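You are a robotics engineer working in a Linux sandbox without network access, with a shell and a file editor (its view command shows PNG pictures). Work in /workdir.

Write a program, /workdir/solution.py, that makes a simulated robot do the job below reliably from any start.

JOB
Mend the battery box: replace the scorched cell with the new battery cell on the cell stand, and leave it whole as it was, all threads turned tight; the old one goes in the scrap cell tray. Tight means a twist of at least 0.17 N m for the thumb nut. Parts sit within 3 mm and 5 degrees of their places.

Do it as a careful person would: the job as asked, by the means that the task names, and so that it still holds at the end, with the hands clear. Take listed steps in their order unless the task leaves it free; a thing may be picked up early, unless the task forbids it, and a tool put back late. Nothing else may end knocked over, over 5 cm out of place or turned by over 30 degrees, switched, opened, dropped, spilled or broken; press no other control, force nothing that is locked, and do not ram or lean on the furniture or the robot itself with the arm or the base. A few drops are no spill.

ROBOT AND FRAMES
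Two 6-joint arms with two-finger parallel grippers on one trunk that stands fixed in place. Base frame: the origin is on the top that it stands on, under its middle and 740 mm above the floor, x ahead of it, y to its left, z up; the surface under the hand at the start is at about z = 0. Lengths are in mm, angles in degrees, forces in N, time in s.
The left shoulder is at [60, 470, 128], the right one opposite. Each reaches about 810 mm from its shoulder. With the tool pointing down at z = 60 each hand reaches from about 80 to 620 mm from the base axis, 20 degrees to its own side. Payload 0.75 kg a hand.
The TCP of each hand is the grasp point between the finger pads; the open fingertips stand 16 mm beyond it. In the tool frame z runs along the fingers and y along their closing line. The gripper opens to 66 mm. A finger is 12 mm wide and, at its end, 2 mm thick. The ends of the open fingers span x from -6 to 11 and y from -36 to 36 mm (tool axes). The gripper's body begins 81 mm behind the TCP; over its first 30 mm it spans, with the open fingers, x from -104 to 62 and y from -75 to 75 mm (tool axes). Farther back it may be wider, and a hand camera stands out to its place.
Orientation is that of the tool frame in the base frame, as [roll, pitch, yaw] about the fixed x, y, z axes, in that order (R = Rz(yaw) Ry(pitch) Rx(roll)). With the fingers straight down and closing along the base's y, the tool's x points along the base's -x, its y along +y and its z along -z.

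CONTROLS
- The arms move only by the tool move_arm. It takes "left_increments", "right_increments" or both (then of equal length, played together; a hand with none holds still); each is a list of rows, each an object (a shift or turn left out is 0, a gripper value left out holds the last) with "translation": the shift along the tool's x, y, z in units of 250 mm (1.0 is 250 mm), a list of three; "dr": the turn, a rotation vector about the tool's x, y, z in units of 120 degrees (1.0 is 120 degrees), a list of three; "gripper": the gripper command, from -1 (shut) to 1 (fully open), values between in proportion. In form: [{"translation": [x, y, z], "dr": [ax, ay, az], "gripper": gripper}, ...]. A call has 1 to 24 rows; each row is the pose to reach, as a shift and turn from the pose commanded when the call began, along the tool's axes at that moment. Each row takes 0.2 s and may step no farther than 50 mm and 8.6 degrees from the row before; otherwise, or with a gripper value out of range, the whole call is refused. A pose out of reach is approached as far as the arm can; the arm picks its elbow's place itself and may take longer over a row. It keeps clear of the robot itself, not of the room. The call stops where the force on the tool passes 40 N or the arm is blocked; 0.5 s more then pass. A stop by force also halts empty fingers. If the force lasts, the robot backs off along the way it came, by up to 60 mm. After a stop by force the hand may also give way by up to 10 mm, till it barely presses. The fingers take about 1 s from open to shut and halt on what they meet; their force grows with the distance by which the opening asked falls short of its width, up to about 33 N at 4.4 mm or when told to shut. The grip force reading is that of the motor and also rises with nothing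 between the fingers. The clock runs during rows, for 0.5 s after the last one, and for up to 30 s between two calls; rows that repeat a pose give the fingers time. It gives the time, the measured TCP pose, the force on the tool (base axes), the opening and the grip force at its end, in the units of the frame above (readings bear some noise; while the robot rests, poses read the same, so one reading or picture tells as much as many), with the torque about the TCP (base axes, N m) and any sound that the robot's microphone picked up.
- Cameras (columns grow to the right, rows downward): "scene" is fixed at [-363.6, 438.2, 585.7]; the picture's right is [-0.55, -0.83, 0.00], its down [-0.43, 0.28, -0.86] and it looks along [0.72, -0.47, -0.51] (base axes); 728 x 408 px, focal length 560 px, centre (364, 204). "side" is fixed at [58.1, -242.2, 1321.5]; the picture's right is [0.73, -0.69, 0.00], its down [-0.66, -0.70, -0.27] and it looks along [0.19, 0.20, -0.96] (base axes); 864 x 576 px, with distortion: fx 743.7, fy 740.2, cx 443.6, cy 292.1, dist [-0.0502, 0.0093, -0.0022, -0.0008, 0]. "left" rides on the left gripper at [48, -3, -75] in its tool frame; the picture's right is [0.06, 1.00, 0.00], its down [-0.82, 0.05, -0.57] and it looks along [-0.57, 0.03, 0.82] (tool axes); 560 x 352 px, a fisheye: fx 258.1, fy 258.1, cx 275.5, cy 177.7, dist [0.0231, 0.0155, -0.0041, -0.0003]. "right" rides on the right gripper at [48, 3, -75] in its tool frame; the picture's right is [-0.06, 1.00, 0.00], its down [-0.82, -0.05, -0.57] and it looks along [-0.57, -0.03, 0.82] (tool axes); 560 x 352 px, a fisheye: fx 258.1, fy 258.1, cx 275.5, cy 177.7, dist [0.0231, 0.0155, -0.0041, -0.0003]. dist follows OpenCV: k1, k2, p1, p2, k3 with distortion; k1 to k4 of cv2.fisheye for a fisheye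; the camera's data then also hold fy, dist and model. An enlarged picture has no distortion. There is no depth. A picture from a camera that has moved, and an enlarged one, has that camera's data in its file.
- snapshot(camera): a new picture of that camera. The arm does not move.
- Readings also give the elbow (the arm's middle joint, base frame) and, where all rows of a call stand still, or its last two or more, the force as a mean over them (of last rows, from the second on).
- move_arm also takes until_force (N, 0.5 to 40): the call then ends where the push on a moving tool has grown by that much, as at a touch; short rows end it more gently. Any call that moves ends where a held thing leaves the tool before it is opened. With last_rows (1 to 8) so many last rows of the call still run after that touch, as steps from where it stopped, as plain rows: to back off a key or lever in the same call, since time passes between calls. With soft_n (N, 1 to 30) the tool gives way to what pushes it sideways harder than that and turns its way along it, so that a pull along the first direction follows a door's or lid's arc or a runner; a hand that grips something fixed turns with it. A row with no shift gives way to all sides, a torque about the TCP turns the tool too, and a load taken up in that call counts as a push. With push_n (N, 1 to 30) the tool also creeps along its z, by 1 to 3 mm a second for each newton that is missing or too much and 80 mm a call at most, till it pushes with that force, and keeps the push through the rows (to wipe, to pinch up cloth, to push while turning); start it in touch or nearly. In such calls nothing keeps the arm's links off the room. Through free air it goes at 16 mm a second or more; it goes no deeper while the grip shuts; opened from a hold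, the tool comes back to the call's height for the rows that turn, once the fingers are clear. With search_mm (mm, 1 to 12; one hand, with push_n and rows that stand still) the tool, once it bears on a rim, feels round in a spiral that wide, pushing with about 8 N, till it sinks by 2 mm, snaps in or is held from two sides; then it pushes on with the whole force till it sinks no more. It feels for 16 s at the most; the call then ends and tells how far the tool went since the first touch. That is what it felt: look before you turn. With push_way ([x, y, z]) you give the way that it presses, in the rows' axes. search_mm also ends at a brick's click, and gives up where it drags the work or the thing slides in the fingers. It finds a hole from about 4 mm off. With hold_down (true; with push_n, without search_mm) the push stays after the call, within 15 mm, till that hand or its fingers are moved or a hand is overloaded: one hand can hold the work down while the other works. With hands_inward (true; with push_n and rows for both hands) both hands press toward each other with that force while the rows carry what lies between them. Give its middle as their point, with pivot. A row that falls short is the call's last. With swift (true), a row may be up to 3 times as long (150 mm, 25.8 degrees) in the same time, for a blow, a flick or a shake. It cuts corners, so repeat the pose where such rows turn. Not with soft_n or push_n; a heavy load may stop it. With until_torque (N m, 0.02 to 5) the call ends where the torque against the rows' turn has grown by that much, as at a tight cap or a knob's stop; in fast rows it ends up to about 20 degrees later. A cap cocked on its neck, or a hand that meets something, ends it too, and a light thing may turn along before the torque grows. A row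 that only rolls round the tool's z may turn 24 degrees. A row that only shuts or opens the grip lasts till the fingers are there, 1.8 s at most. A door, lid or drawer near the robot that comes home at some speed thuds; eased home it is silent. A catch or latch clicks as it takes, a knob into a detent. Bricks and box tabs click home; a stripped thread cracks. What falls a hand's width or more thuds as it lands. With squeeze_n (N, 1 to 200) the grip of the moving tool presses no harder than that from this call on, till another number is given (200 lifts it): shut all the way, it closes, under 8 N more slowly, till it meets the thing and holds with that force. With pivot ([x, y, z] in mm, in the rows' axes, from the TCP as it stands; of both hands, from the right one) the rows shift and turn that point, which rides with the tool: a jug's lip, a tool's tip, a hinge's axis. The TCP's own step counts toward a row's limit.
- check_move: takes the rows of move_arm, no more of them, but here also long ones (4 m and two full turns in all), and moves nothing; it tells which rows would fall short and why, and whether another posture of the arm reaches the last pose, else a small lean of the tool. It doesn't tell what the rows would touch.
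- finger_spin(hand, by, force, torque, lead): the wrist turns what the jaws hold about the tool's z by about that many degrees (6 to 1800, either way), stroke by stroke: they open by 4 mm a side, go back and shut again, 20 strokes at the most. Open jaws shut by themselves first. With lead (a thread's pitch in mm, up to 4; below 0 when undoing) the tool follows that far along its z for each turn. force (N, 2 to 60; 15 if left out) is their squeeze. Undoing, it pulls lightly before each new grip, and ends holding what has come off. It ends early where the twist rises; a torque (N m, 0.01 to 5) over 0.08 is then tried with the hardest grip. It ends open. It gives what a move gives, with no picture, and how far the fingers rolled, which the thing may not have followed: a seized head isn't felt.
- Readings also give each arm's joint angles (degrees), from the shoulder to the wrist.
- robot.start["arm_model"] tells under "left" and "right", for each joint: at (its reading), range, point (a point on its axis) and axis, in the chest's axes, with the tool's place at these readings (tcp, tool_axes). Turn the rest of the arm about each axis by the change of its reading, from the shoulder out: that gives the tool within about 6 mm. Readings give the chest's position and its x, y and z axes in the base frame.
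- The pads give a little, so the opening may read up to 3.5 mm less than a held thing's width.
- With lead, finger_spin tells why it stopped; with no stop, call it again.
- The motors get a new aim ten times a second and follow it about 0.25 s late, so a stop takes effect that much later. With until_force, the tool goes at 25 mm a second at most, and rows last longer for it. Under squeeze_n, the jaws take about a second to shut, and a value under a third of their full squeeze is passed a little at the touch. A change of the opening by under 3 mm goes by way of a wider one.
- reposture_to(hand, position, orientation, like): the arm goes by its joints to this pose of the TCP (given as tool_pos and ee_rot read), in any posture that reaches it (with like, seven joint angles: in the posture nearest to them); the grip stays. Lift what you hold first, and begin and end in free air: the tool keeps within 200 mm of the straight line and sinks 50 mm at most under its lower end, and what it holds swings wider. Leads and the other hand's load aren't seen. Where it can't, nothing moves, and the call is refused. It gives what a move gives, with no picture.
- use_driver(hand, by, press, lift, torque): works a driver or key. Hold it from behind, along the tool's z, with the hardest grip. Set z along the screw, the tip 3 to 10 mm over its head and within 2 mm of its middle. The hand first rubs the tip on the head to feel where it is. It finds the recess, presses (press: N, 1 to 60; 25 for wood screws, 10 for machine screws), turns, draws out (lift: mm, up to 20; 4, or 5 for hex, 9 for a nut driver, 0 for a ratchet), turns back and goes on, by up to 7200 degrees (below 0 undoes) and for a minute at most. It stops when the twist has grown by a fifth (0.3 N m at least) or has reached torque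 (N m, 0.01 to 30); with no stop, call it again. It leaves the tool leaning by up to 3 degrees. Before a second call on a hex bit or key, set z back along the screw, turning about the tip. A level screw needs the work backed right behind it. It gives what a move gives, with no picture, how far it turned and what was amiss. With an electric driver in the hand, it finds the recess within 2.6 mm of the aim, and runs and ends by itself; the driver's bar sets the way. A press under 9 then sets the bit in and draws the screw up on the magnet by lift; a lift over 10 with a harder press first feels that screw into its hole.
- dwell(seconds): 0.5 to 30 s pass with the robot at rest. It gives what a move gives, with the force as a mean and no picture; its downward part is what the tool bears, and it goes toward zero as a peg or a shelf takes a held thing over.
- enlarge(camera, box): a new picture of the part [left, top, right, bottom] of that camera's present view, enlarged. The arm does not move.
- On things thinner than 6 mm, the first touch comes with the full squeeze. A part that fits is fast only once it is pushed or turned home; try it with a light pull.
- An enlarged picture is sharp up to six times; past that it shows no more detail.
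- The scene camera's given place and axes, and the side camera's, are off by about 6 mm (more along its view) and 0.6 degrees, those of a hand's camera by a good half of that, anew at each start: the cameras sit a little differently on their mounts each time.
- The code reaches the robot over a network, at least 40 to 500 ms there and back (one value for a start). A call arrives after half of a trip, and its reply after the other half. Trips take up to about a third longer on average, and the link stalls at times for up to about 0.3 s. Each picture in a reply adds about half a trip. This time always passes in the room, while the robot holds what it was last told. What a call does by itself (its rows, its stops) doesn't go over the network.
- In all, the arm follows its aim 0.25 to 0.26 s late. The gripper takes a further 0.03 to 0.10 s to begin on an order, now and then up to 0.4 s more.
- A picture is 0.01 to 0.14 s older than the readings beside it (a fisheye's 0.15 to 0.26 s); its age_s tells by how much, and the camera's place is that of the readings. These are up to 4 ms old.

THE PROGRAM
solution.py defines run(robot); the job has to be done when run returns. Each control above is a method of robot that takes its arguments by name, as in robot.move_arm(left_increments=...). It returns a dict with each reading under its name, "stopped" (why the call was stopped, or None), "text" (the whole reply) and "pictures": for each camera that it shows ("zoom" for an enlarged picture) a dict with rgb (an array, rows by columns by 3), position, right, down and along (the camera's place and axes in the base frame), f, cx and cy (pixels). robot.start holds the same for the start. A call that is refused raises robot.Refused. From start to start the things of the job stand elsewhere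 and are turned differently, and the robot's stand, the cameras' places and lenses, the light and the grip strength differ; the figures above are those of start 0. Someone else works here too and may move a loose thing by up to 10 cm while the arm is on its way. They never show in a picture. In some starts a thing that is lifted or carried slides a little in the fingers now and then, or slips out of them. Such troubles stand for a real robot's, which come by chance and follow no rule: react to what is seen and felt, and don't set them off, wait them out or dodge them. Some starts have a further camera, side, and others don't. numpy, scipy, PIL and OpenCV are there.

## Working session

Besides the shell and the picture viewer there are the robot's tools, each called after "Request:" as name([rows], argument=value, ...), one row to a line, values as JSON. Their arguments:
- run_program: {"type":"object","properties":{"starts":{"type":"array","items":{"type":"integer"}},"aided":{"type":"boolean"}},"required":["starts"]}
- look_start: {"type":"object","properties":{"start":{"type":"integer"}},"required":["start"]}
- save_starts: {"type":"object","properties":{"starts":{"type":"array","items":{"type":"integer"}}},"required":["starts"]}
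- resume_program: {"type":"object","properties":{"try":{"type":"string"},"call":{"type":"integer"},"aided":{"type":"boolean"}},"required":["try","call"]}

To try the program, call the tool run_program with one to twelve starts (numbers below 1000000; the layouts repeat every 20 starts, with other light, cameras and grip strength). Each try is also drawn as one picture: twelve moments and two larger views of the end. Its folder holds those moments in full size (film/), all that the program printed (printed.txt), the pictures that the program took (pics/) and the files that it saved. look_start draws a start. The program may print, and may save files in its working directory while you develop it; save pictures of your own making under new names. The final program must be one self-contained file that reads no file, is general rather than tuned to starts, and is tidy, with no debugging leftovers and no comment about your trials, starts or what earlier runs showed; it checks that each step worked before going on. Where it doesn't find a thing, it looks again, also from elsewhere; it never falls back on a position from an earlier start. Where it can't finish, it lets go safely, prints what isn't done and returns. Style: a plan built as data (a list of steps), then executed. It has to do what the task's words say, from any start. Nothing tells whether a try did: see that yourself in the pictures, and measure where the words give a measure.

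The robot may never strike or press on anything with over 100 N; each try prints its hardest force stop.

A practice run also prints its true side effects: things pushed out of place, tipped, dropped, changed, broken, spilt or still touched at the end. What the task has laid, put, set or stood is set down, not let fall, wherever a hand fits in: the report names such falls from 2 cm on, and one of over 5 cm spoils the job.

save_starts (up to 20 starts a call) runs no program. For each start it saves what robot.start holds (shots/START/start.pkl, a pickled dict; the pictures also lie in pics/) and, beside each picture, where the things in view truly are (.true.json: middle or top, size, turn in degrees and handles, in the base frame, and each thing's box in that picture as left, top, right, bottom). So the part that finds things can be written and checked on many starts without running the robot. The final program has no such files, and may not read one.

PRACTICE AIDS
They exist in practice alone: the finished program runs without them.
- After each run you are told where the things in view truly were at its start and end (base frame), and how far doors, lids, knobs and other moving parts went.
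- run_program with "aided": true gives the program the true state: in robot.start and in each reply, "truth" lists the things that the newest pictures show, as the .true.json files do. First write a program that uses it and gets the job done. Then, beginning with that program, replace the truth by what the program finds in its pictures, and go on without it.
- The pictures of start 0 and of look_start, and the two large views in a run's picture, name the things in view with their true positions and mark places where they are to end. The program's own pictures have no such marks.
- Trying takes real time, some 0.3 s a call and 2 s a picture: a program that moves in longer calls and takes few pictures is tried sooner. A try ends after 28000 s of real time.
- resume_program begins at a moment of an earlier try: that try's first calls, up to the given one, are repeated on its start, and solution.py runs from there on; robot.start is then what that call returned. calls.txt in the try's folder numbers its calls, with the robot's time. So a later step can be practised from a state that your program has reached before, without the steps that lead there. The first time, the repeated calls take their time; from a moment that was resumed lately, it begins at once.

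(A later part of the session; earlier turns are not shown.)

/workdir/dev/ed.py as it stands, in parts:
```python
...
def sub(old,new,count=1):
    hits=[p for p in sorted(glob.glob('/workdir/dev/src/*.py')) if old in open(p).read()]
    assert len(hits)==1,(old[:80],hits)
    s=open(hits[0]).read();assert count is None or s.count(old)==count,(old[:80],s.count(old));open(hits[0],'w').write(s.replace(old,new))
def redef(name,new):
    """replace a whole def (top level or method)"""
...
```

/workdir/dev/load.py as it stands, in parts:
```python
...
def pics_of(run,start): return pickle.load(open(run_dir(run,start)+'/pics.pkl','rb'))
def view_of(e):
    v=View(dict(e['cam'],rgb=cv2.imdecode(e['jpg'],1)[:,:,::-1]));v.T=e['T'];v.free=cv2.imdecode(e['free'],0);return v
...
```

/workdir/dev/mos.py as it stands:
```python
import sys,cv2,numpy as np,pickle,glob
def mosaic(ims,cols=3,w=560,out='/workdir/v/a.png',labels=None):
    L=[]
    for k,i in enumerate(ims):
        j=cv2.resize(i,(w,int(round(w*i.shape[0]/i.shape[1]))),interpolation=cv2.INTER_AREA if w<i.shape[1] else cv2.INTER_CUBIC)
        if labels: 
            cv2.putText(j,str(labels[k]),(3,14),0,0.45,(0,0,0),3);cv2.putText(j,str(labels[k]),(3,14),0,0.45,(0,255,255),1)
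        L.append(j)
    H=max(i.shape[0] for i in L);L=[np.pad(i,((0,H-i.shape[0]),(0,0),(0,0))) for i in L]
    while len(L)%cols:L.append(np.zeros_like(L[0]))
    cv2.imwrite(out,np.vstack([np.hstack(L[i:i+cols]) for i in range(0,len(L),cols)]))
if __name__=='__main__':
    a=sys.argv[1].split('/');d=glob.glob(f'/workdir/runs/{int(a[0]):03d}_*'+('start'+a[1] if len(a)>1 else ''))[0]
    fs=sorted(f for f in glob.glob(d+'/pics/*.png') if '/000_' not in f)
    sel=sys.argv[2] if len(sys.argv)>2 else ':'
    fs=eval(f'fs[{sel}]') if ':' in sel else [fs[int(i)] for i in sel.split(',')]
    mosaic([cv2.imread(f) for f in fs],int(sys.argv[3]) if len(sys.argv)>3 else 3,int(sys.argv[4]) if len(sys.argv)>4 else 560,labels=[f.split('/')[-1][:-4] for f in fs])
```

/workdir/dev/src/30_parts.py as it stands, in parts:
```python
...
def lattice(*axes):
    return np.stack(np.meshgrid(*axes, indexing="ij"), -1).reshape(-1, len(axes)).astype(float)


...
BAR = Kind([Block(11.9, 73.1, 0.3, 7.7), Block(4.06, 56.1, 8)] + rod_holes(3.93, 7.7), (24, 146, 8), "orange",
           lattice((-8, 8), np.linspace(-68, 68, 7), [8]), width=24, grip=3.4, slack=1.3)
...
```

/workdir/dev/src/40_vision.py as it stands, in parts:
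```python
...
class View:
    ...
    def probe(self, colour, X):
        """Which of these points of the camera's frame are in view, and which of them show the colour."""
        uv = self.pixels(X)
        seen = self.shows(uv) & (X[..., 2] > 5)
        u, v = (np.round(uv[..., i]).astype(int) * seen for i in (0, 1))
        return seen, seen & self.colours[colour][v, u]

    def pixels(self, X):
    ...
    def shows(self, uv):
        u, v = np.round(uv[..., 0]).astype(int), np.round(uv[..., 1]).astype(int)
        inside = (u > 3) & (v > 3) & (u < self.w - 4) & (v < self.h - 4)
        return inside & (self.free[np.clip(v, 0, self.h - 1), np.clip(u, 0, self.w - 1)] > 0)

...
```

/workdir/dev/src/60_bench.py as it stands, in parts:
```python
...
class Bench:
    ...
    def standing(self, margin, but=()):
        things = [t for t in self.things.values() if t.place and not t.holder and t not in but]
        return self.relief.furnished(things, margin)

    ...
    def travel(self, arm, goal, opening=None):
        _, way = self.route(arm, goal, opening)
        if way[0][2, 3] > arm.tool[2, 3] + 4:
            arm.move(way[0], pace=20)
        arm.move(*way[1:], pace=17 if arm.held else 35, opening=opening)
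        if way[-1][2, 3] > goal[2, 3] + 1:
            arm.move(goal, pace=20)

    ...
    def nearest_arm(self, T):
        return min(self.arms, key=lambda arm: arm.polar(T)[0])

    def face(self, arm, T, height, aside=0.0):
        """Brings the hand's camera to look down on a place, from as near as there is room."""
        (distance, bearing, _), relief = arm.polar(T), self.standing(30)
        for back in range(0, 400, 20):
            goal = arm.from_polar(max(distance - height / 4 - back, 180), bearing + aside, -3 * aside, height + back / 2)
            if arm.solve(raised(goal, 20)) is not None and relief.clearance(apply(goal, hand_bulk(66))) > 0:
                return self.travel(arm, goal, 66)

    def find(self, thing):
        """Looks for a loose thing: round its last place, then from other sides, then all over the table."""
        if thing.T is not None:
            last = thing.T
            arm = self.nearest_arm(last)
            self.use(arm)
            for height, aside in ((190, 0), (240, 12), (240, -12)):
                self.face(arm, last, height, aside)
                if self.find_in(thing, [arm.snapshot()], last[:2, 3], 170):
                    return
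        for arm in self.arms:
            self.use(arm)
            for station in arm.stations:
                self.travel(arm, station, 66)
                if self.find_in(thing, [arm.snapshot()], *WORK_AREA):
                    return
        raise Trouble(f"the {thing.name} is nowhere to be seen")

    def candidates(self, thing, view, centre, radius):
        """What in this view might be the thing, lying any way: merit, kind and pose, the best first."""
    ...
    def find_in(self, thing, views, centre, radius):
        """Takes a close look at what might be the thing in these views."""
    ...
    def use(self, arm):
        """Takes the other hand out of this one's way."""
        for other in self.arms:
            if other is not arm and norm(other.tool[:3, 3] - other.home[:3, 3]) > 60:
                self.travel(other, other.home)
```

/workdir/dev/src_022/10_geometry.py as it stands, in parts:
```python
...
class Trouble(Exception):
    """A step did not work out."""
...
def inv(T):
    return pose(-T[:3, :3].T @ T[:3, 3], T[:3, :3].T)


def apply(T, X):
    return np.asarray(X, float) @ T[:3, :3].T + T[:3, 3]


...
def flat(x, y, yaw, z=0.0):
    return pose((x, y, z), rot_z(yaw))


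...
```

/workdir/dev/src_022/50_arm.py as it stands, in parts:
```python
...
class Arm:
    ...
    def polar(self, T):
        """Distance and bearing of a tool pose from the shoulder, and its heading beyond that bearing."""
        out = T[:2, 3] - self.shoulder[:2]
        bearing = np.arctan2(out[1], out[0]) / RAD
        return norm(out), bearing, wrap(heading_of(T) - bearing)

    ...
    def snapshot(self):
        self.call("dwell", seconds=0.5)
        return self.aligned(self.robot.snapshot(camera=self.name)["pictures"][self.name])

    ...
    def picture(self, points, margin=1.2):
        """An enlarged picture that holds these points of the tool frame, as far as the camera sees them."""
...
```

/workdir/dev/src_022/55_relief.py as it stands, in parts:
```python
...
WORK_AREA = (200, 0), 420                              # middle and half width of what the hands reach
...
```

```bash
cd /workdir/dev && cat x_drop.py; cat t30.py; cat ed.py; cat load.py; cat dry.py | head -80
```

```text
_rng=np.random.default_rng()
_vi2=View.__init__
def _view_init2(s,p):
    _vi2(s,p);_PICS[-1]['truth']=_B.get('truth');_PICS[-1]['off']=_B.get('off',0)
    if 'b' in _B: _PICS[-1]['things']={n:(t.world if t.T is not None else None,t.place) for n,t in _B['b'].things.items()}
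View.__init__=_view_init2
def _drop(bench,part):
    arm=bring(bench,part,bench.arms)
    spot=raised(free_spot(bench,arm,part,[arm]),30) if part.kind is not NEW_CELL else at_height(bench.nest.T@pose((0,-40*arm.side,0)),130)
    goal=spot@inv(part.T) if part.kind is not NEW_CELL else grip_pose(arm,part.kind,spot)
    bulk=np.vstack([hand_bulk(arm.opening),apply(part.T,part.kind.bulk())])
    way=route(arm,goal,bulk,bench.standing(20));arm.move(way[0],pace=20)
    n=len(way);k=min(int(_rng.integers(min(3,n-2),n-1)) if part.kind is not NEW_CELL else int(_rng.integers(1,n-1)),22)
    def play(commands,opening=None):
        batch,here=commands[:k+1],inv(arm.nominal(arm.command));arm.command=batch[-1].copy()
        arm.send([untwist(here@arm.nominal(c)) for c in batch],{k:part.kind.width+8})
    arm.play=play
    try: arm.move(*way[1:],touching=True)
    except Trouble: pass
    del arm.play
    bench.note(part,None);last=part.T
    _log('DROPPED',part.name,k,n,last[:3,3])
    for i,(height,aside) in enumerate(((200,0),(240,12))):
        bench.face(arm,last,height,aside)
        if i==0: v=arm.snapshot();_PICS[-1]['tag']='lost '+part.name
        v=arm.picture(apply(inv(arm.tool),lattice(last[0,3]+np.array([-150,150]),last[1,3]+np.array([-150,150]),[0])),1);_PICS[-1]['tag']='lost '+part.name
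    L=[t for t in _B.get('truth') or [] if _TN[part.name] in t['name'] and 'centre' in t and (part.kind is not NEW_CELL or t['centre'][2]!=45)]
    t=min(L,key=lambda t:norm(last[:2,3]-t['centre'][:2])) if L else None
    _log('REST',part.name,last[:3,3],t)
    if t:
        T=flat(*(np.array(t['centre'])+_B['off'])[:2],t.get('yaw',0)+90)
        bench.relief.stand(apply(raised(T,max(0,t['centre'][2]-part.kind.height/2)),part.kind.bulk(20*(t.get('tilt',0)>30))))
        if arm.polar(T)[0]<600:
            bench.face(arm,T,150);arm.picture(apply(inv(arm.tool)@T,lattice((-70,70),(-90,90),(0,40))),1);_PICS[-1]['tag']='near '+part.name
ATTEMPTS=2;RETREAT=[]
PLAN=PLAN[:5]+[('drop '+n,_drop,n) for n in ('left nut','right nut','hood','board','bar','spacer')]+[PLAN[11]]+[('drop '+n,_drop,n) for n in ('scorched cell','new cell')]
# offline test of candidates() on the drop pictures
from load import *
import sys,re,time
RUN=sys.argv[1];b=Bench(FakeRobot(0))
def cases(run,starts=None):
  for d in sorted(glob.glob(f'/workdir/runs/{int(run):03d}_*')):
    st=d.split('start')[1]
    if starts and st not in starts: continue
    P=pics_of(run,st);rest={}
    for l in open(d+'/log.txt'):
        m=re.search(r'REST (.*?) \[(.*?)\] (.*)',l)
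        if m: rest[m[1]]=(np.array(m[2].split(),float),eval(m[3]))
    for i,e in enumerate(P):
        if e['tag'][:4] not in('lost','near'): continue
        nm=e['tag'][5:];last,t=rest[nm]
        if not t or t['centre'][2]>100: continue
        for n,(T,pl) in e['things'].items():
            th=b.things[n];th.T,th.place,th.kind=T,pl,KINDS[n]
            if not pl and n in rest and n!=nm and rest[n][1]:
                r=rest[n][1];th.place='table';th.T=flat(*(np.array(r['centre'])+e['off'])[:2],r['yaw']+90)
                if 'cell' in n: th.kind=th.kind.lies[1]
        yield st,i,e,nm,last,t,np.array(t['centre'])+e['off']
if __name__=='__main__':
  for st,i,e,nm,last,t,c in cases(RUN):
    mode='fish' if e['cam'].get('model')=='fisheye' else e['tag'][:4]
    if mode not in sys.argv[2] or not any(k in nm for k in sys.argv[3].split(',')): continue
    v=view_of(e);vis=v.probe('green',apply(inv(v.T),c[None]))[0][0];t0=time.time()
    F=b.candidates(b.things[nm],v,*((c[:2]+3,24) if mode=='near' else (last[:2],170)))
    d=[norm(f[2][:2,3]-c[:2]) for f in F];good=[f for f,x in zip(F,d) if x<14];bad=[f for f,x in zip(F,d) if x>30]
    D=lambda f:'%.2f(s%.2f c%.2f) L%d t%d'%(f[0],f[4].support,f[3],f[1].lies.index(f[1]),tilt_of(f[2]))
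    alt=[f for f in good if f[1] is not good[0][1]]
    print(st,i,mode,nm[-6:],'t%d'%t['tilt'],'' if vis else 'HID','|',D(good[0]) if good else '--','alt %.2f'%alt[0][0] if alt else '','| bad','%.2f'%bad[0][0] if bad else '--',flush=True)
import glob
def sub(old,new,count=1):
    hits=[p for p in sorted(glob.glob('/workdir/dev/src/*.py')) if old in open(p).read()]
    assert len(hits)==1,(old[:80],hits)
    s=open(hits[0]).read();assert count is None or s.count(old)==count,(old[:80],s.count(old));open(hits[0],'w').write(s.replace(old,new))
def redef(name,new):
    """replace a whole def (top level or method)"""
    import re
    for p in sorted(glob.glob('/workdir/dev/src/*.py')):
        L=open(p).read().split('\n')
        for i,l in enumerate(L):
            m=re.match(r'( *)def %s\('%name,l)
            if m:
                ind=len(m.group(1));j=i+1
                while j<len(L) and (not L[j].strip() or len(L[j])-len(L[j].lstrip())>ind): j+=1
                while not L[j-1].strip(): j-=1
                open(p,'w').write('\n'.join(L[:i]+new.strip('\n').split('\n')+L[j:]));return
    raise KeyError(name)
import glob,pickle,numpy as np
np.set_printoptions(precision=2,suppress=True,linewidth=190)
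for _f in sorted(glob.glob('/workdir/dev/src/*.py')): exec(compile(open(_f).read(),_f,'exec'))
class FakeRobot:
    def __init__(s,n): s.start=pickle.load(open(f'/workdir/shots/{n}/start.pkl','rb'))
def fake_arm(n=10,h='right'):
    r=FakeRobot(n);return Arm(r,h,Belief(),dict(r.start))
import json
def truth_of(n):
    T={}
    for f in glob.glob(f'/workdir/shots/{n}/**/*.true.json',recursive=True):
        j=json.load(open(f));j=j if isinstance(j,list) else j.get('things',j)
        for t in j:
            t.setdefault('centre',t.get('top'));T[t['name']]=t
    return T
def run_dir(run,start): return glob.glob(f'/workdir/runs/{int(run):03d}_start{start}')[0]
def pics_of(run,start): return pickle.load(open(run_dir(run,start)+'/pics.pkl','rb'))
def view_of(e):
    v=View(dict(e['cam'],rgb=cv2.imdecode(e['jpg'],1)[:,:,::-1]));v.T=e['T'];v.free=cv2.imdecode(e['free'],0);return v
KINDS={n:k for n,k,_ in INVENTORY}
# dry run of the plan with ideal kinematics and no vision
from t24 import *
import load,sys,traceback
G=vars(load);S=dict(t=0,calls=0,pics=0,w=24,spin=0,top=0)
class Refused(Exception): pass
def call(s,control,**k):
    S['calls']+=1;S['t']+=.8;r={'stopped':None}
    if control=='move_arm':
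        rows=k[s.name+'_increments'];S['t']+=.2*len(rows);assert 1<=len(rows)<=24
        X=np.array([np.zeros(6)]+[np.r_[np.multiply(x['translation'],250),np.multiply(x['dr'],120)] for x in rows]);D=np.array([untwist(inv(twist(a))@twist(b)) for a,b in zip(X,X[1:])])
        if norm(D[:,:3]).max()>50 or any((norm(d[3:])>8.6) and (norm(d[3:5])>.01 or abs(d[5])>24) for d in D): print('  REFUSED',norm(D[:,:3]).max(),norm(D[:,3:]).max())
        d=s.command-s.q;s.q=s.q+np.sign(d)*np.maximum(abs(d)-DEAD_BAND,0)
        for x in rows:
            if 'gripper' in x: s.readings[s.name+'_grip_width']=max((x['gripper']+1)*33,S['w']-1.1);S['tw']=0
        if 'until_torque' in k:
            S['spin']+=1
            if S['spin']%10==0: r['stopped']='torque'
        S['tw']=S.get('tw',0)+abs(d[5])*(s.opening<24);s.readings[s.name+'_moment']=[0,0,.12+min(.01*S['tw'],.4)]
    return r
Arm.call=call
class V:
    T=np.eye(4)
    def probe(s,c,X): m=np.ones(X.shape[:-1],bool);k=m.copy();k[1]=0;return m,k
def pic(s,*a): S['pics']+=1;S['calls']+=2;S['t']+=1.5;return V()
Arm.picture=pic;Bench.measure=lambda *a:True
st=G['straddle']
def straddle(b,a,t,*x,**k): S['w']=t.kind.width;return st(b,a,t,*x,**k)
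G['straddle']=straddle
pr=G['press']
def press(a,T,h): pr(a,T,[max(x,0) for x in h if x>-3]);return True
G['press']=press
mv=Arm.move
def move(arm,*w,**k):
    if arm.held and len(w)>1:
        S['ways'].append(np.array([(T@arm.held.T)[:3,3] for T in w]));S['len']+=norm(np.diff(S['ways'][-1],axis=0)).sum()
        if (h:=S['ways'][-1][:,2].max())>150: print('  high',arm.held.name,round(h),w[0][:2,3].round(),w[-1][:2,3].round())
    return mv(arm,*w,**k)
Arm.move=move
ims=[]
if __name__=='__main__':
  for n in (map(int,sys.argv[1].split(',')) if len(sys.argv)>1 else range(20)):
    S.update(t=0,calls=0,pics=0,spin=0,top=0,ways=[],len=0);b=fake_bench(n);b.robot.Refused=Refused;t0=time.time()
    for nm in('left nut','right nut'): b.things[nm].T=at_height(b.things[nm].T,HOOD_TOP)
    for a in b.arms: a.forget_command()
    G['ATTEMPTS']=1
    try: ok=all(attempt(b,*step) for step in PLAN[5:12]);H=b.standing(0).heights;ok=ok and all(attempt(b,*step) for step in PLAN[12:])
    except Exception: ok=False;traceback.print_exc()
    print(n,ok,'t %.0f'%S['t'],S['calls'],S['pics'],'len %d cpu %d'%(S['len'],time.time()-t0),flush=True)
    im=cv2.applyColorMap(np.uint8(np.clip(H/280*255,0,255)),cv2.COLORMAP_TURBO);im[H==0]=255;im=cv2.resize(im,None,fx=5,fy=5,interpolation=0)
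    for w in S['ways']:
        for p in w: cv2.circle(im,(int((p[1]+755)/2),int((p[0]+305)/2)),2,(0,0,0) if p[2]<45 else (255,0,255),-1)
    ims.append(im[430:50:-1,675:20:-1])
  mosaic(ims,3,600,labels=sys.argv[1].split(',') if len(sys.argv)>1 else list(range(20)))
```

```bash
cd /workdir/dev && cat > /tmp/e.py <<'EOF'
from ed import *
redef('find','''
    def find(self, thing):
        """Looks for a loose thing: round its last place, then from other sides, then all over the table."""
        if thing.T is not None:
            last = flat(*thing.T[:2, 3], 0)
            arm = self.nearest_arm(last)
            for height, aside in ((200, 0), (240, 12), (240, -12)):
                self.face(arm, last, height, aside)
                view = arm.picture(apply(inv(arm.tool) @ last, lattice((-160, 160), (-160, 160), [0])), 1)
                if self.find_in(thing, [view], last[:2, 3], 170):
                    return
        for arm in self.arms:
            self.use(arm)
            for station in arm.stations[::-1]:
                self.travel(arm, station, 66)
                if self.find_in(thing, [arm.snapshot()], *WORK_AREA):
                    return
        raise Trouble(f"the {thing.name} is nowhere to be seen")
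''')
sub('''        (distance, bearing, _), relief = arm.polar(T), self.standing(30)
''','''        self.use(arm)
        (distance, bearing, _), relief = arm.polar(T), self.standing(30)
''')
EOF
PYTHONPATH=. python3 /tmp/e.py; (time python3 t30.py 23 lost nut,hood,board,bar,spacer,cell > /tmp/lost.txt) 2>&1 | grep real & (time python3 t30.py 23 fish nut,hood,board,bar,spacer,cell > /tmp/fish.txt) 2>&1 | grep real; wait; wc -l /tmp/lost.txt /tmp/fish.txt; sort -k4,4 -s /tmp/fish.txt | cut -c1-90
```

```text
real	3m22.259s
real	6m57.775s
  172 /tmp/lost.txt
   86 /tmp/fish.txt
  258 total
120 75 fish bar t164  | 0.74(s0.78 c0.89) L0 t9 alt 0.70 | bad 0.55
121 74 fish bar t180  | 0.64(s0.79 c0.41) L0 t8 alt 0.58 | bad 0.49
122 74 fish bar t90  | 0.48(s0.70 c0.44) L0 t22 alt 0.34 | bad 0.32
123 72 fish bar t90  | 0.49(s0.62 c0.42) L0 t0 alt 0.40 | bad 0.38
124 72 fish bar t0  | 0.88(s0.95 c0.54) L0 t7  | bad 0.53
126 73 fish bar t12  | --  | bad --
128 74 fish bar t0  | 0.96(s0.96 c0.81) L0 t0 alt 0.59 | bad 0.58
129 73 fish bar t0  | 0.98(s0.98 c0.93) L0 t0 alt 0.58 | bad 0.56
132 76 fish bar t0  | 0.91(s0.91 c0.50) L0 t0 alt 0.53 | bad 0.62
137 74 fish bar t0  | 0.99(s0.99 c1.00) L0 t0 alt 0.59 | bad 0.58
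138 85 fish bar t24  | --  | bad 0.37
139 75 fish bar t180  | 0.84(s0.84 c0.98) L0 t0 alt 0.73 | bad 0.47
120 68 fish board t0  | 0.81(s0.94 c0.55) L0 t0  | bad 0.40
121 67 fish board t0  | --  | bad 0.48
122 67 fish board t0  | 0.85(s0.92 c0.75) L0 t0  | bad 0.55
123 65 fish board t180  | --  | bad 0.52
124 65 fish board t180  | --  | bad 0.51
126 66 fish board t0  | 0.86(s0.86 c0.92) L0 t0  | bad 0.49
128 67 fish board t0  | 0.86(s0.93 c0.62) L0 t0  | bad 0.31
129 66 fish board t20  | 0.88(s0.92 c1.00) L0 t19  | bad 0.60
132 69 fish board t0  | 0.96(s0.96 c0.92) L0 t0  | bad 0.59
137 67 fish board t0  | --  | bad 0.50
138 78 fish board t16  | --  | bad 0.57
139 68 fish board t0  | 0.89(s0.96 c0.75) L0 t0  | bad 0.41
120 91 fish d cell t90  | --  | bad 0.45
122 90 fish d cell t90  | 0.84(s0.84 c1.00) L1 t0  | bad 0.36
123 88 fish d cell t103  | --  | bad 0.91
124 88 fish d cell t90  | 0.65(s0.65 c0.79) L1 t0  | bad 0.51
126 89 fish d cell t90  | 0.61(s0.61 c0.71) L1 t0  | bad 0.47
128 90 fish d cell t0  | 0.52(s0.56 c0.79) L1 t0  | bad 0.53
129 89 fish d cell t90  | 0.81(s0.81 c1.00) L1 t0  | bad 0.72
132 92 fish d cell t90  | 0.77(s0.77 c1.00) L1 t0  | bad 0.53
137 90 fish d cell t90  | 0.80(s0.80 c0.79) L1 t0  | bad 0.63
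138 112 fish d cell t90  | 0.79(s0.79 c1.00) L1 t0  | bad 0.42
139 90 fish d cell t90  | 0.63(s0.63 c0.69) L1 t0 alt 0.54 | bad 0.56
120 46 fish ft nut t90  | 0.73(s0.73 c1.00) L1 t0 alt 0.54 | bad 0.61
121 45 fish ft nut t180  | 0.73(s0.73 c1.00) L2 t0 alt 0.60 | bad 0.32
122 45 fish ft nut t90  | 0.74(s0.74 c1.00) L1 t0 alt 0.48 | bad 0.48
123 43 fish ft nut t180  | 0.81(s0.81 c1.00) L2 t0 alt 0.55 | bad 0.44
124 43 fish ft nut t0  | 0.81(s0.81 c0.92) L0 t0 alt 0.57 | bad 0.68
126 44 fish ft nut t90  | 0.68(s0.68 c1.00) L1 t0 alt 0.59 | bad 0.56
128 45 fish ft nut t50  | 0.67(s0.67 c1.00) L0 t0 alt 0.50 | bad 0.46
129 44 fish ft nut t90  | 0.65(s0.65 c1.00) L1 t0 alt 0.48 | bad 0.41
120 61 fish hood t0  | 0.94(s0.94 c0.54) L0 t0  | bad 0.56
121 60 fish hood t125  | 0.32(s0.32 c0.54) L0 t0  | bad 0.13
122 60 fish hood t90 HID | --  | bad 0.30
123 58 fish hood t77  | --  | bad 0.52
124 58 fish hood t109  | --  | bad 0.46
126 59 fish hood t78  | --  | bad 0.48
128 60 fish hood t0  | 0.94(s0.94 c0.52) L0 t0  | bad 0.52
129 59 fish hood t90  | --  | bad 0.38
132 62 fish hood t0  | 0.89(s0.89 c0.51) L0 t0  | bad 0.44
137 60 fish hood t0  | 0.93(s0.93 c0.67) L0 t0  | bad 0.54
138 71 fish hood t90  | --  | bad 0.52
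139 61 fish hood t0  | 0.40(s0.40 c0.49) L0 t0  | bad 0.26
120 54 fish ht nut t180  | 0.76(s0.76 c0.30) L2 t0 alt 0.67 | bad 0.60
121 53 fish ht nut t180 HID | --  | bad 0.48
122 53 fish ht nut t0  | 0.83(s0.83 c1.00) L0 t0 alt 0.60 | bad 0.45
123 51 fish ht nut t0  | 0.89(s0.89 c1.00) L0 t0 alt 0.60 | bad 0.41
124 51 fish ht nut t0  | --  | bad 0.96
126 52 fish ht nut t180  | 0.72(s0.72 c1.00) L2 t0 alt 0.63 | bad --
128 53 fish ht nut t180  | 0.68(s0.68 c1.00) L2 t0 alt 0.50 | bad 0.55
129 52 fish ht nut t90  | --  | bad 0.75
137 53 fish ht nut t0  | 0.92(s0.92 c1.00) L0 t0 alt 0.57 | bad 0.50
138 64 fish ht nut t180  | 0.82(s0.82 c0.88) L2 t0 alt 0.72 | bad 0.79
139 54 fish ht nut t90  | 0.68(s0.68 c1.00) L1 t0 alt 0.51 | bad 0.05
120 82 fish spacer t20  | 0.77(s0.81 c0.89) L0 t17 alt 0.36 | bad 0.38
121 81 fish spacer t0  | 0.93(s0.97 c1.00) L0 t4 alt 0.53 | bad 0.61
122 81 fish spacer t167  | 0.65(s0.69 c0.64) L0 t18 alt 0.60 | bad 0.53
123 79 fish spacer t0  | 0.82(s0.86 c0.96) L0 t7 alt 0.44 | bad 0.69
124 79 fish spacer t7  | 0.95(s0.95 c1.00) L0 t0 alt 0.58 | bad 0.51
126 80 fish spacer t180  | 0.95(s0.95 c1.00) L1 t0 alt 0.70 | bad 0.52
128 81 fish spacer t180  | 0.93(s0.93 c0.77) L1 t0 alt 0.66 | bad 0.55
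129 80 fish spacer t0  | 0.91(s0.95 c1.00) L0 t9 alt 0.51 | bad 0.53
132 83 fish spacer t58  | 0.24(s0.28 c0.43) L0 t0 alt 0.23 | bad 0.52
137 81 fish spacer t0  | 0.86(s0.90 c0.70) L0 t7 alt 0.50 | bad 0.43
138 92 fish spacer t171  | 0.77(s0.77 c0.98) L1 t1 alt 0.70 | bad 0.46
120 98 fish w cell t0  | --  | bad --
122 97 fish w cell t90  | 0.92(s0.92 c1.00) L1 t0 alt 0.25 | bad 0.25
124 95 fish w cell t90  | 0.68(s0.81 c1.00) L1 t0  | bad --
126 96 fish w cell t90  | 0.71(s0.71 c1.00) L1 t0 alt 0.23 | bad 0.41
128 97 fish w cell t90  | 0.84(s0.84 c0.70) L1 t0  | bad 0.28
129 96 fish w cell t90  | 0.94(s0.94 c1.00) L1 t0 alt 0.21 | bad --
132 99 fish w cell t90  | 0.89(s0.89 c1.00) L1 t0 alt 0.27 | bad 0.50
138 119 fish w cell t90  | 0.92(s0.92 c0.92) L1 t0  | bad 0.35
139 97 fish w cell t90 HID | --  | bad 0.11
```

```bash
cd /workdir/dev && grep -E " t[0-9] | t1[0-9] | t2[0-9] " /tmp/lost.txt | sort -k4,4 -s | awk '{$3="";print}' | cut -c1-80 | awk '{ if ($0 ~ /\| --/ || $0 ~ /\| 0\.[0-7][0-9]\(/) print }'; grep -cE " t[0-9] | t1[0-9] | t2[0-9] " /tmp/lost.txt; cat ms.py; python3 ms.py 4 400 23/121:67,68,70 23/137:67,68,70 23/139:61,62,64 23/126:73,74,76 raw
```

```text
120 76  bar t164 | 0.71(s0.75 c0.90) L0 t13 alt 0.53 | bad 0.48
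120 77  bar t164 | 0.73(s0.77 c0.71) L0 t27 alt 0.51 | bad 0.48
122 75  bar t90 | 0.46(s0.63 c0.52) L0 t20 | bad 0.36
122 76  bar t90 | 0.26(s0.36 c0.33) L0 t24 | bad --
123 73  bar t90 | 0.42(s0.58 c0.46) L0 t6 alt 0.40 | bad 0.34
123 74  bar t90 | 0.54(s0.73 c0.56) L0 t13 alt 0.23 | bad 0.30
126 74  bar t12 | -- | bad --
126 75  bar t12 | -- | bad --
128 75  bar t0 | -- | bad --
128 76  bar t0 | 0.43(s0.90 c0.40) L0 t3 alt 0.24 | bad 0.11
138 86  bar t24 | -- | bad 0.37
138 87  bar t24 | -- | bad 0.24
139 76  bar t180 | 0.76(s0.80 c0.86) L0 t11 alt 0.63 | bad 0.44
139 77  bar t180 | 0.77(s0.79 c0.89) L1 t0 alt 0.73 | bad 0.41
129 68  board t20 | 0.75(s0.79 c0.95) L0 t19 | bad 0.57
137 69  board t0 | 0.75(s0.75 c0.61) L0 t0 | bad 0.77
138 79  board t16 | -- | bad 0.49
123 90  d cell t103 | 0.74(s0.74 c0.75) L1 t0 | bad 0.56
128 92  d cell t0 | 0.67(s0.70 c0.54) L0 t0 | bad 0.36
129 91  d cell t90 | 0.72(s0.72 c1.00) L1 t0 | bad 0.53
138 114  d cell t90 | 0.78(s0.78 c1.00) L1 t0 alt 0.38 | bad 0.45
139 92  d cell t90 | 0.52(s0.52 c0.69) L1 t0 alt 0.52 | bad 0.40
120 47  ft nut t90 | 0.74(s0.74 c1.00) L1 t0 alt 0.54 | bad 0.43
120 48  ft nut t90 | 0.78(s0.78 c1.00) L1 t0 alt 0.53 | bad 0.43
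122 46  ft nut t90 | 0.75(s0.75 c1.00) L1 t0 alt 0.41 | bad 0.40
126 45  ft nut t90 | 0.74(s0.74 c1.00) L1 t0 alt 0.39 | bad 0.39
126 46  ft nut t90 | 0.74(s0.74 c1.00) L1 t0 alt 0.45 | bad 0.32
128 46  ft nut t50 | 0.70(s0.70 c1.00) L0 t0 alt 0.46 | bad 0.40
128 47  ft nut t50 | 0.63(s0.63 c1.00) L0 t0 alt 0.60 | bad 0.37
122 62  hood t90 | 0.18(s0.19 c0.44) L0 t0 | bad 0.30
123 60  hood t77 | 0.48(s0.48 c0.60) L0 t2 | bad 0.35
124 60  hood t109 | 0.16(s0.16 c0.43) L0 t0 | bad 0.36
122 54  ht nut t0 | 0.76(s0.76 c1.00) L0 t0 alt 0.56 | bad 0.64
124 52  ht nut t0 | -- | bad 0.78
124 53  ht nut t0 | -- | bad 0.90
137 55  ht nut t0 | 0.79(s0.79 c1.00) L0 t0 alt 0.52 | bad 0.52
139 55  ht nut t90 | 0.69(s0.69 c1.00) L1 t0 alt 0.59 | bad 0.42
122 82  spacer t167 | 0.65(s0.69 c0.70) L0 t21 alt 0.52 | bad 0.48
122 83  spacer t167 HID | 0.59(s0.63 c0.68) L0 t29 | bad 0.44
128 83  spacer t180 | 0.77(s0.77 c0.88) L1 t1 alt 0.71 | bad 0.43
132 84  spacer t58 | 0.31(s0.37 c0.52) L0 t0 alt 0.29 | bad 0.82
132 85  spacer t58 | 0.25(s0.32 c0.62) L0 t14 | bad 0.45
138 93  spacer t171 | 0.71(s0.75 c0.87) L0 t16 alt 0.69 | bad 0.66
120 99  w cell t0 | -- | bad --
120 100  w cell t0 | -- | bad --
124 96  w cell t90 | 0.77(s0.77 c0.71) L1 t0 | bad 0.23
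124 97  w cell t90 | 0.72(s0.74 c1.00) L1 t0 alt 0.30 | bad 0.22
128 99  w cell t90 | 0.65(s0.77 c0.79) L1 t0 | bad 0.10
129 98  w cell t90 | 0.76(s0.76 c0.84) L1 t0 | bad 0.26
138 120  w cell t90 | 0.68(s0.96 c0.69) L1 t0 | bad 0.32
138 121  w cell t90 | 0.77(s0.77 c0.92) L1 t0 | bad 0.27
146
# ms.py cols w run/start:idx ... [raw]
import sys,pickle,glob,cv2,numpy as np
from mos import mosaic
ims=[];lab=[];C={}
for a in sys.argv[3:]:
    if a=='raw': continue
    rs,idx=a.split(':');r,s=rs.split('/')
    L=C.setdefault(rs,pickle.load(open(glob.glob(f'/workdir/runs/{int(r):03d}_*start{s}')[0]+'/pics.pkl','rb')))
    for i in map(int,idx.split(',')):
        e=L[i];im=cv2.imdecode(e['jpg'],1);k=int(sys.argv[2])/im.shape[1];im=cv2.resize(im,None,fx=k,fy=k,interpolation=cv2.INTER_CUBIC if k>1 else cv2.INTER_AREA)
        if 'raw' not in sys.argv:
            for uv,c in zip(e['fits'],[(0,0,255),(255,0,255),(0,255,255),(255,255,0)]*4):
                uv=np.round((uv.astype(float)+.5)*k-.5).astype(int);im[uv[:,1],uv[:,0]]=c;im[uv[:,1]+1,uv[:,0]]=c
        ims.append(im[:int(sys.argv[2])]);lab.append(f"{s}:{i}{e['tag']}")
mosaic(ims,int(sys.argv[1]),int(sys.argv[2]),labels=lab)
```

View /workdir/v/a.png

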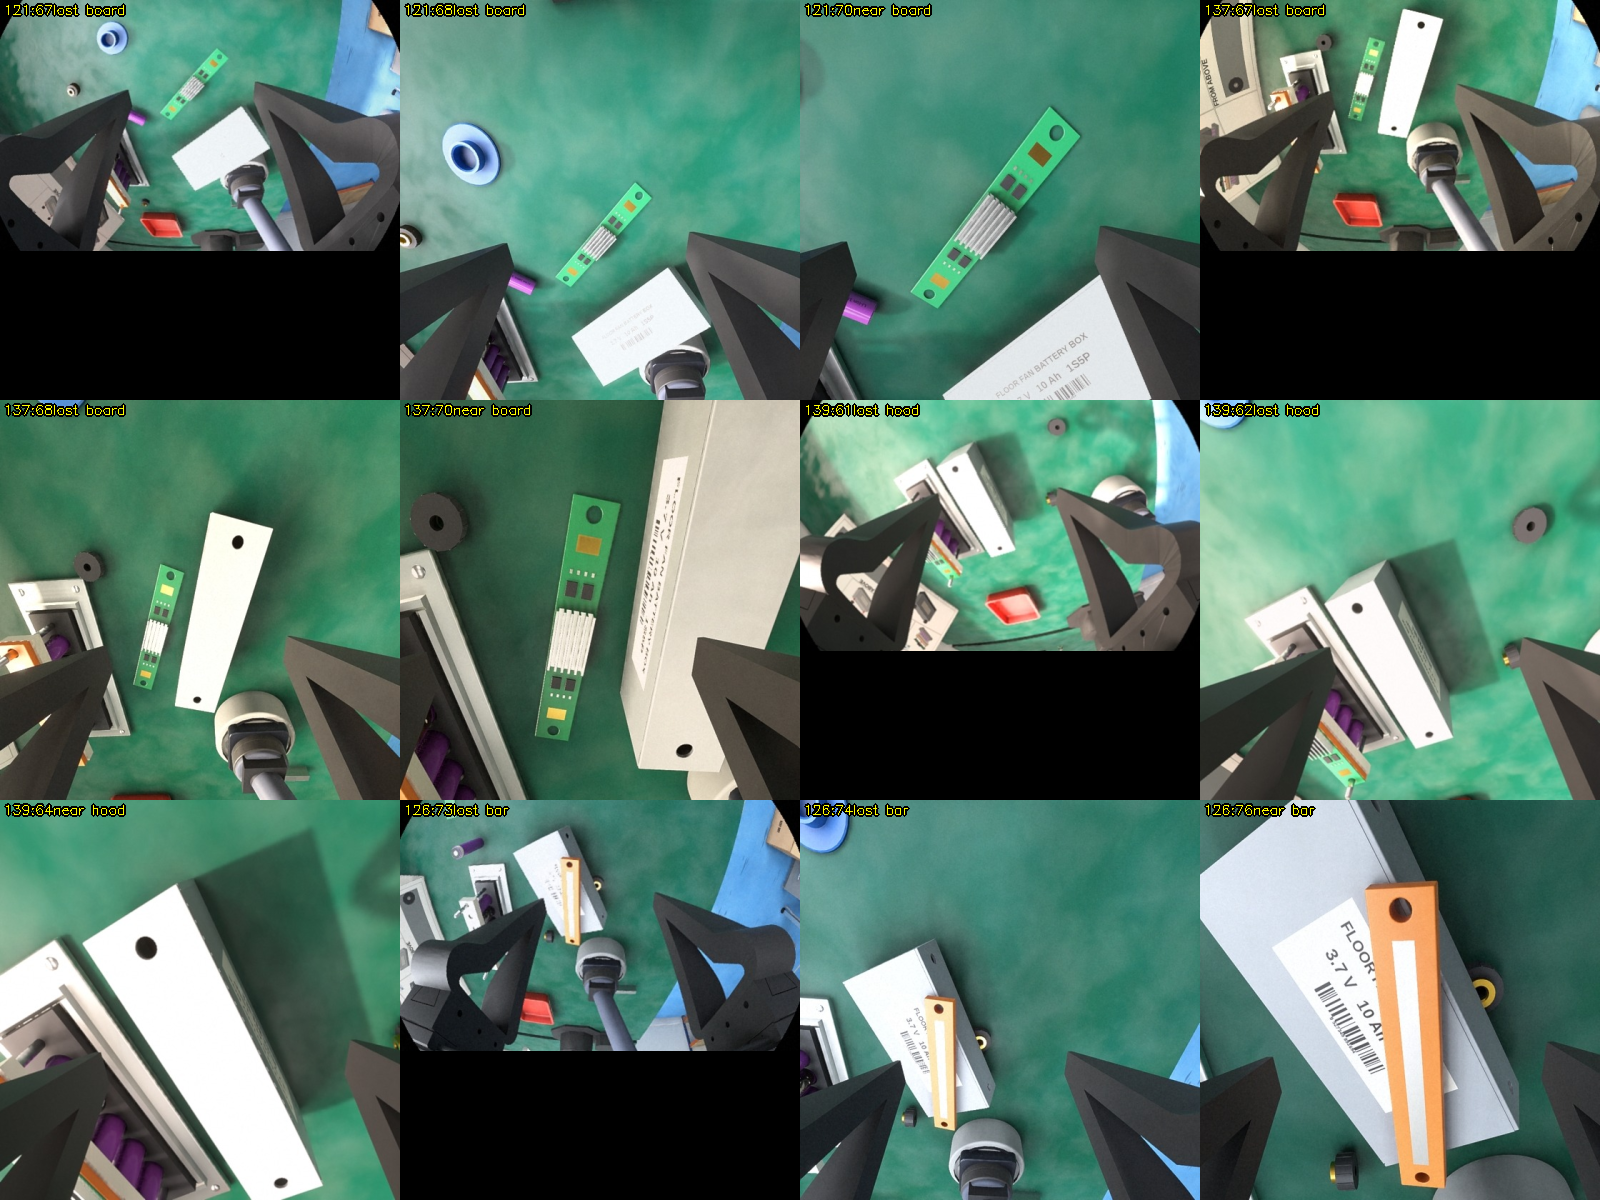

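```bash
cd /workdir/dev && cat > t31.py <<'EOF'
# colour of the bar at its spots, over many pictures
from load import *
import sys
for run in (22,23,21):
  for d in sorted(glob.glob(f'/workdir/runs/{run:03d}_*')):
    st=d.split('start')[1]
    try: P=pics_of(run,st)
    except Exception: continue
    out=[]
    for e in P:
        for c in e.get('cases',[]):
            if c['name']=='bar' and c['ok'] and c['place'] in('table','hand'):
                v=view_of(e);X=apply(c['start'],BAR.spots);uv=v.pixels(X);uv=np.round(uv[v.shows(uv)]).astype(int)
                if len(uv)<4: continue
                r,g,b=np.log(v.rgb[uv[:,1],uv[:,0]].T+8.);out.append((np.median(g-r),np.median(g-b),v.probe('orange',X)[1].sum()/len(uv)))
    if out:
        o=np.array(out);print(run,st,len(o),'gr',o[:,0].min().round(2),o[:,0].max().round(2),'gb',o[:,1].min().round(2),o[:,1].max().round(2),'like',np.sort(o[:,2])[:2])
EOF
python3 t31.py; python3 ms.py 4 400 23/128:74,75,76,77 23/121:75,77 23/120:99,100 raw
```

```text
22 102 14 gr -0.23 0.0 gb 0.07 0.31 like [0.25 0.25]
22 105 12 gr -0.55 -0.4 gb 0.58 0.83 like [1. 1.]
22 106 9 gr -0.5 -0.34 gb 0.53 0.79 like [1. 1.]
22 110 9 gr -0.43 -0.1 gb 0.28 0.68 like [0.92 0.92]
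22 111 11 gr -0.54 -0.3 gb 0.52 0.82 like [1. 1.]
22 113 10 gr -0.4 -0.1 gb 0.3 0.63 like [0.92 0.92]
22 115 10 gr -0.31 -0.05 gb 0.25 0.39 like [0.83 0.92]
22 117 3 gr -0.48 -0.4 gb 0.54 0.7 like [1. 1.]
22 12 9 gr -0.49 -0.07 gb 0.29 0.81 like [1. 1.]
22 14 9 gr -0.26 -0.0 gb 0.21 0.48 like [0.64 0.75]
22 7 9 gr -0.37 -0.03 gb 0.29 0.53 like [0.67 0.75]
22 8 10 gr -0.51 -0.2 gb 0.51 0.75 like [1. 1.]
23 120 1 gr -0.14 -0.14 gb 0.49 0.49 like [1.]
23 121 1 gr 0.01 0.01 gb 0.15 0.15 like [0.33]
23 122 1 gr 0.02 0.02 gb 0.19 0.19 like [0.42]
23 123 1 gr -0.36 -0.36 gb 0.65 0.65 like [1.]
23 124 1 gr -0.03 -0.03 gb 0.26 0.26 like [0.92]
23 126 1 gr -0.25 -0.25 gb 0.46 0.46 like [1.]
23 128 1 gr -0.01 -0.01 gb 0.21 0.21 like [0.5]
23 129 1 gr -0.05 -0.05 gb 0.29 0.29 like [1.]
23 132 1 gr -0.55 -0.55 gb 0.86 0.86 like [1.]
23 137 1 gr -0.03 -0.03 gb 0.32 0.32 like [1.]
23 138 1 gr 0.02 0.02 gb 0.09 0.09 like [0.17]
23 139 1 gr -0.04 -0.04 gb 0.25 0.25 like [1.]
```

View /workdir/v/a.png

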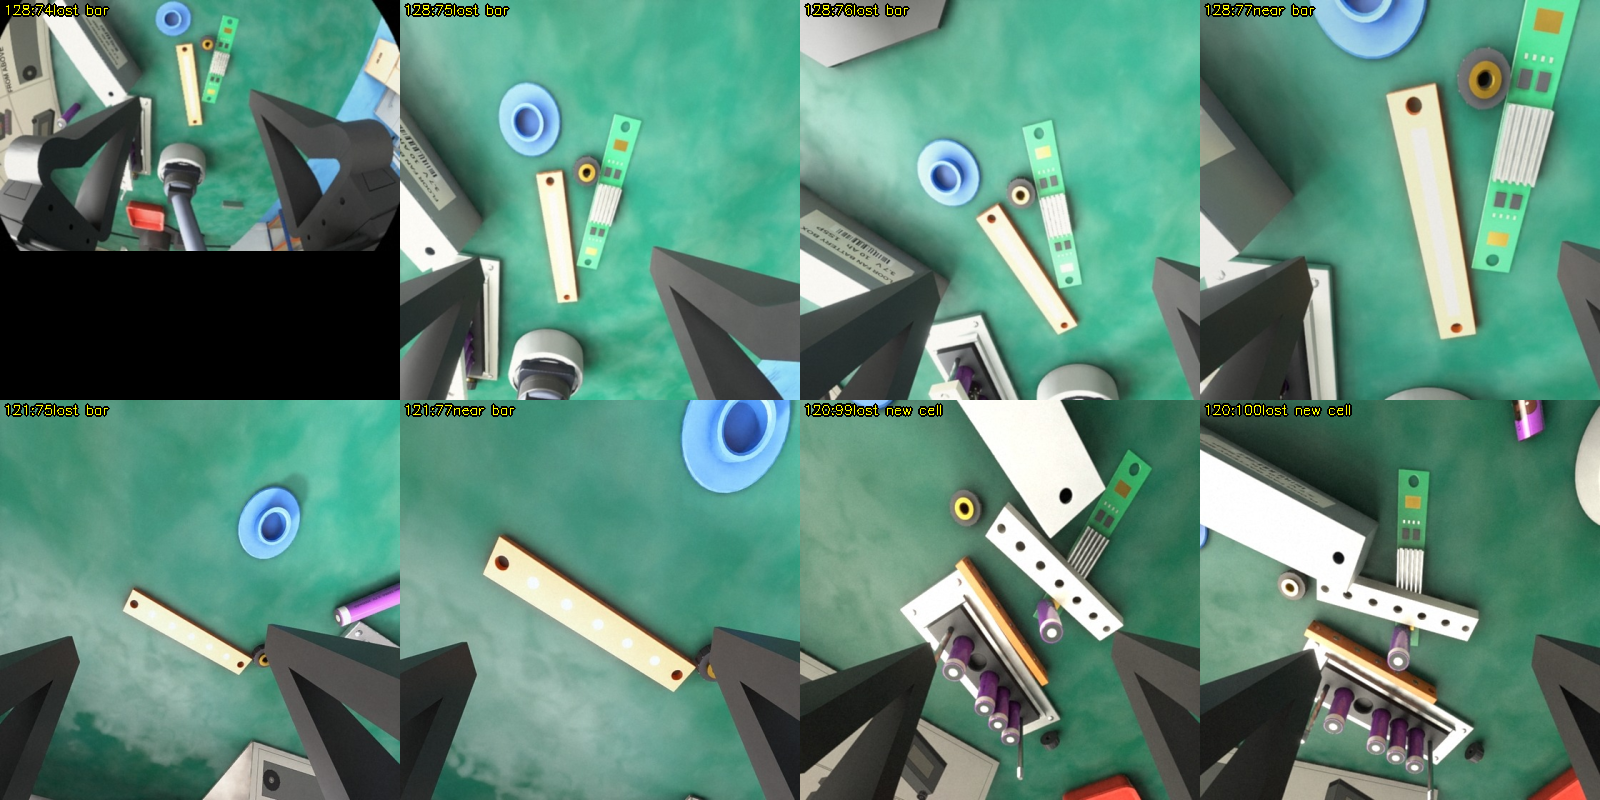

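```bash
cd /workdir/dev && cat moved.py; ls ../runs | cut -c1-3 | uniq -c | tr '\n' ' '; for r in 14 15 16 17 18 19 20 21 22; do echo "run $r"; python3 moved.py $r 2>&1 | cut -c1-170 | head -12; done; cat t24.py | head -30
```

```text
import re,sys,glob,numpy as np
for f in sorted(glob.glob(f'/workdir/runs/{int(sys.argv[1]):03d}_*/log.txt')):
    last={};out=[];inh={}
    for l in open(f):
        m=re.search(r'c(\d+) *p\d+ [rl] (.*?) (table|hand|box|tray) (ok|FAIL).*?(?:in \[(.*?)\] *)?TRUE \[(.*?)\] tilt (\S+)',l)
        if not m: continue
        n,p=m[2],np.array(m[6].split(),float)
        if m[3]=='table':
            if n not in last and n in('new cell','tray'): out.append(f'{n}{p[:2].astype(int)}')
            if last.get(n) is not None and abs(p-last[n]).max()>4: out.append(f'MOVED c{m[1]} {n} {last[n]}->{p}')
            last[n]=p
        else: last[n]=None
        if m[3]=='hand' and m[5]:
            q=np.array(m[5].split(),float)
            if n in inh and abs(q-inh[n]).max()>2.2: out.append(f'SLID c{m[1]} {n} {(q-inh[n]).round(1)}')
            inh[n]=q
        else: inh.pop(n,None)
    print(f.split('start')[1][:-8],*out[:8])
      1 002       1 003       3 004       1 005       4 006       1 007       1 008       1 009       1 010       3 011       2 012       1 013       1 014       1 015       1 016       4 017       4 018       2 019      12 020      12 021      12 022      12 023 run 14
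run 15
run 16
run 17
18 tray[309  50] new cell[ 180 -148]
5
7 tray[140 240] new cell[  53 -131]
8
run 18
10 tray[190 290] new cell[ 155 -224] SLID c515 new cell [ 3.1 -0.1  0. ]
2 tray[290 340] new cell[ 178 -207]
5 tray[190 240] new cell[115 -69]
8 tray[ 90 290] new cell[ 233 -103]
run 19
run 20
0 tray[290 290] new cell[142 -82]
1 tray[240 290] new cell[ 180 -132]
12 tray[290 240] new cell[ 339 -268] SLID c549 new cell [12.5  0.2 24.2] SLID c562 new cell [16.3  0.5 -7.5] SLID c569 new cell [17.6  0.3 27.2] SLID c580 new cell [-5.1 
14 tray[140 290] new cell[289 -27]
16 tray[190 240] new cell[  57 -166]
18 tray[309  50] new cell[ 180 -148] SLID c330 bar [-0.3  0.   2.7]
19 tray[290 240] new cell[ 180 -323]
22 tray[290 340] new cell[ 178 -207]
3 tray[190 290] new cell[ 268 -173]
4 tray[140 240] new cell[ 227 -236]
7 tray[140 240] new cell[  53 -131] SLID c262 hood [0.1 0.  3.4] SLID c385 spacer [0.1 0.  2.5] SLID c429 scorched cell [-0.7  0.   3. ] SLID c479 scorched cell [-2.7 -0.
9 tray[190 240] new cell[335 -53] SLID c499 new cell [-0.2 -0.1  2.9] SLID c618 bar [-0.8  0.1  2.3] SLID c696 bar [-1.   0.1  2.4] SLID c814 bar [-0.7  0.1  2.3]
run 21
102 tray[290 340] new cell[ 178 -207]
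105 tray[190 240] new cell[115 -69]
106 tray[190 240] new cell[ 219 -232]
110 tray[190 290] new cell[ 155 -224]
111 tray[190 240] new cell[  78 -137]
113 tray[190 240] new cell[  88 -163]
115 tray[290 290] new cell[133 -38]
117 tray[190 240] new cell[  55 -125]
12 tray[290 240] new cell[ 339 -268]
14 tray[140 290] new cell[289 -27]
7 tray[140 240] new cell[  53 -131]
8 tray[ 90 290] new cell[ 233 -103]
run 22
102 tray[290 340] new cell[ 178 -207] MOVED c692 board [401. 220.   5.]->[428. 306.   5.]
105 tray[190 240] new cell[115 -69] MOVED c585 bar [ -93. -186.    4.]->[-102.  -94.    4.]
106 tray[190 240] new cell[ 219 -232]
110 tray[190 290] new cell[ 155 -224] MOVED c694 hood [ 257. -359.   39.]->[ 317. -313.   39.]
111 tray[190 240] new cell[  78 -137] SLID c229 right nut [0.9 0.  2.3]
113 tray[190 240] new cell[  88 -163]
115 tray[290 290] new cell[133 -38] SLID c259 hood [ 0.9 -0.1  4.3] SLID c701 hood [ 0.3 -0.2  3.6]
117 tray[190 240] new cell[  55 -125]
12 tray[290 240] new cell[ 339 -268]
14 tray[140 290] new cell[289 -27]
7 tray[140 240] new cell[  53 -131]
8 tray[ 90 290] new cell[ 233 -103]
from load import *
from mos import mosaic
from t22 import draw,relief_of
import time
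REAL={5:(18,5),8:(18,8),7:(17,7),2:(18,2),10:(18,10),18:(17,18)}
def fake_bench(n):
    b=Bench(FakeRobot(n));T=truth_of(n);bx=T['battery hood']['centre'];box=flat(bx[0],bx[1],0)
    class V:
        T=np.eye(4)
        def probe(s,c,X): return np.ones(len(X),bool),np.ones(len(X),bool)
    r=Relief.carved([V()],[]);P=lattice(*(c+10*np.arange(k) for c,k in zip(Relief.CORNER,Relief.SIZE)),[0])
    l=T['battery box leaflet'];L=apply(inv(flat(*l['centre'][:2],l['yaw']+90)),P)
    H=np.where((abs(L[:,0])<100)&(abs(L[:,1])<213),np.minimum(280,60+(L[:,0]+100)*7),0)
    H[(P[:,0]<bx[0]-410)|(P[:,0]>bx[0]+430)]=280
    H[norm(P[:,:2]-(bx[0]-60,bx[1]-240))<32]=40;H[(abs(P[:,0]-bx[0]+275)<35)&(abs(P[:,1]-bx[1]-200)<15)]=20
    H[(P[:,0]<-50)&(P[:,0]>-130)&(abs(P[:,1])>410)]=280
    r.heights=np.maximum(r.heights,H.reshape(Relief.SIZE));b.relief=r;m=r.footprint(apply(box,BOX.bulk(100)))&(P[:,0]>60).reshape(Relief.SIZE);r.heights[m]=np.minimum(r.heights,np.maximum(100,2.8*(L[:,0]+100).reshape(Relief.SIZE)))[m]
    if n in REAL: b.relief=relief_of(*REAL[n])[0]
    b.things['box'].T=box;b.note(b.nest,'fixed',box)
    for t in b.things.values():
        if t.seat is not None: b.note(t,'box',box@t.seat)
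    b.note(b.things['tray'],'table',flat(*T['scrap cell tray']['centre'][:2],T['scrap cell tray']['yaw']+90));b.note(b.things['new cell'],'table',flat(*T['battery cell']['centre'][:2],0))
    for a in b.arms: a.q=a.solve(a.home)
    return b
if __name__=='__main__':
  ims=[]
  for n in range(20):
    b=fake_bench(n);out=[];t0=time.time()
    for nm in('left nut','right nut','hood','board','bar','spacer'):
        t=b.things[nm];a=min([a for a in b.arms if can_pick(b,a,t)],key=lambda a:a.polar(t.T)[0])
```

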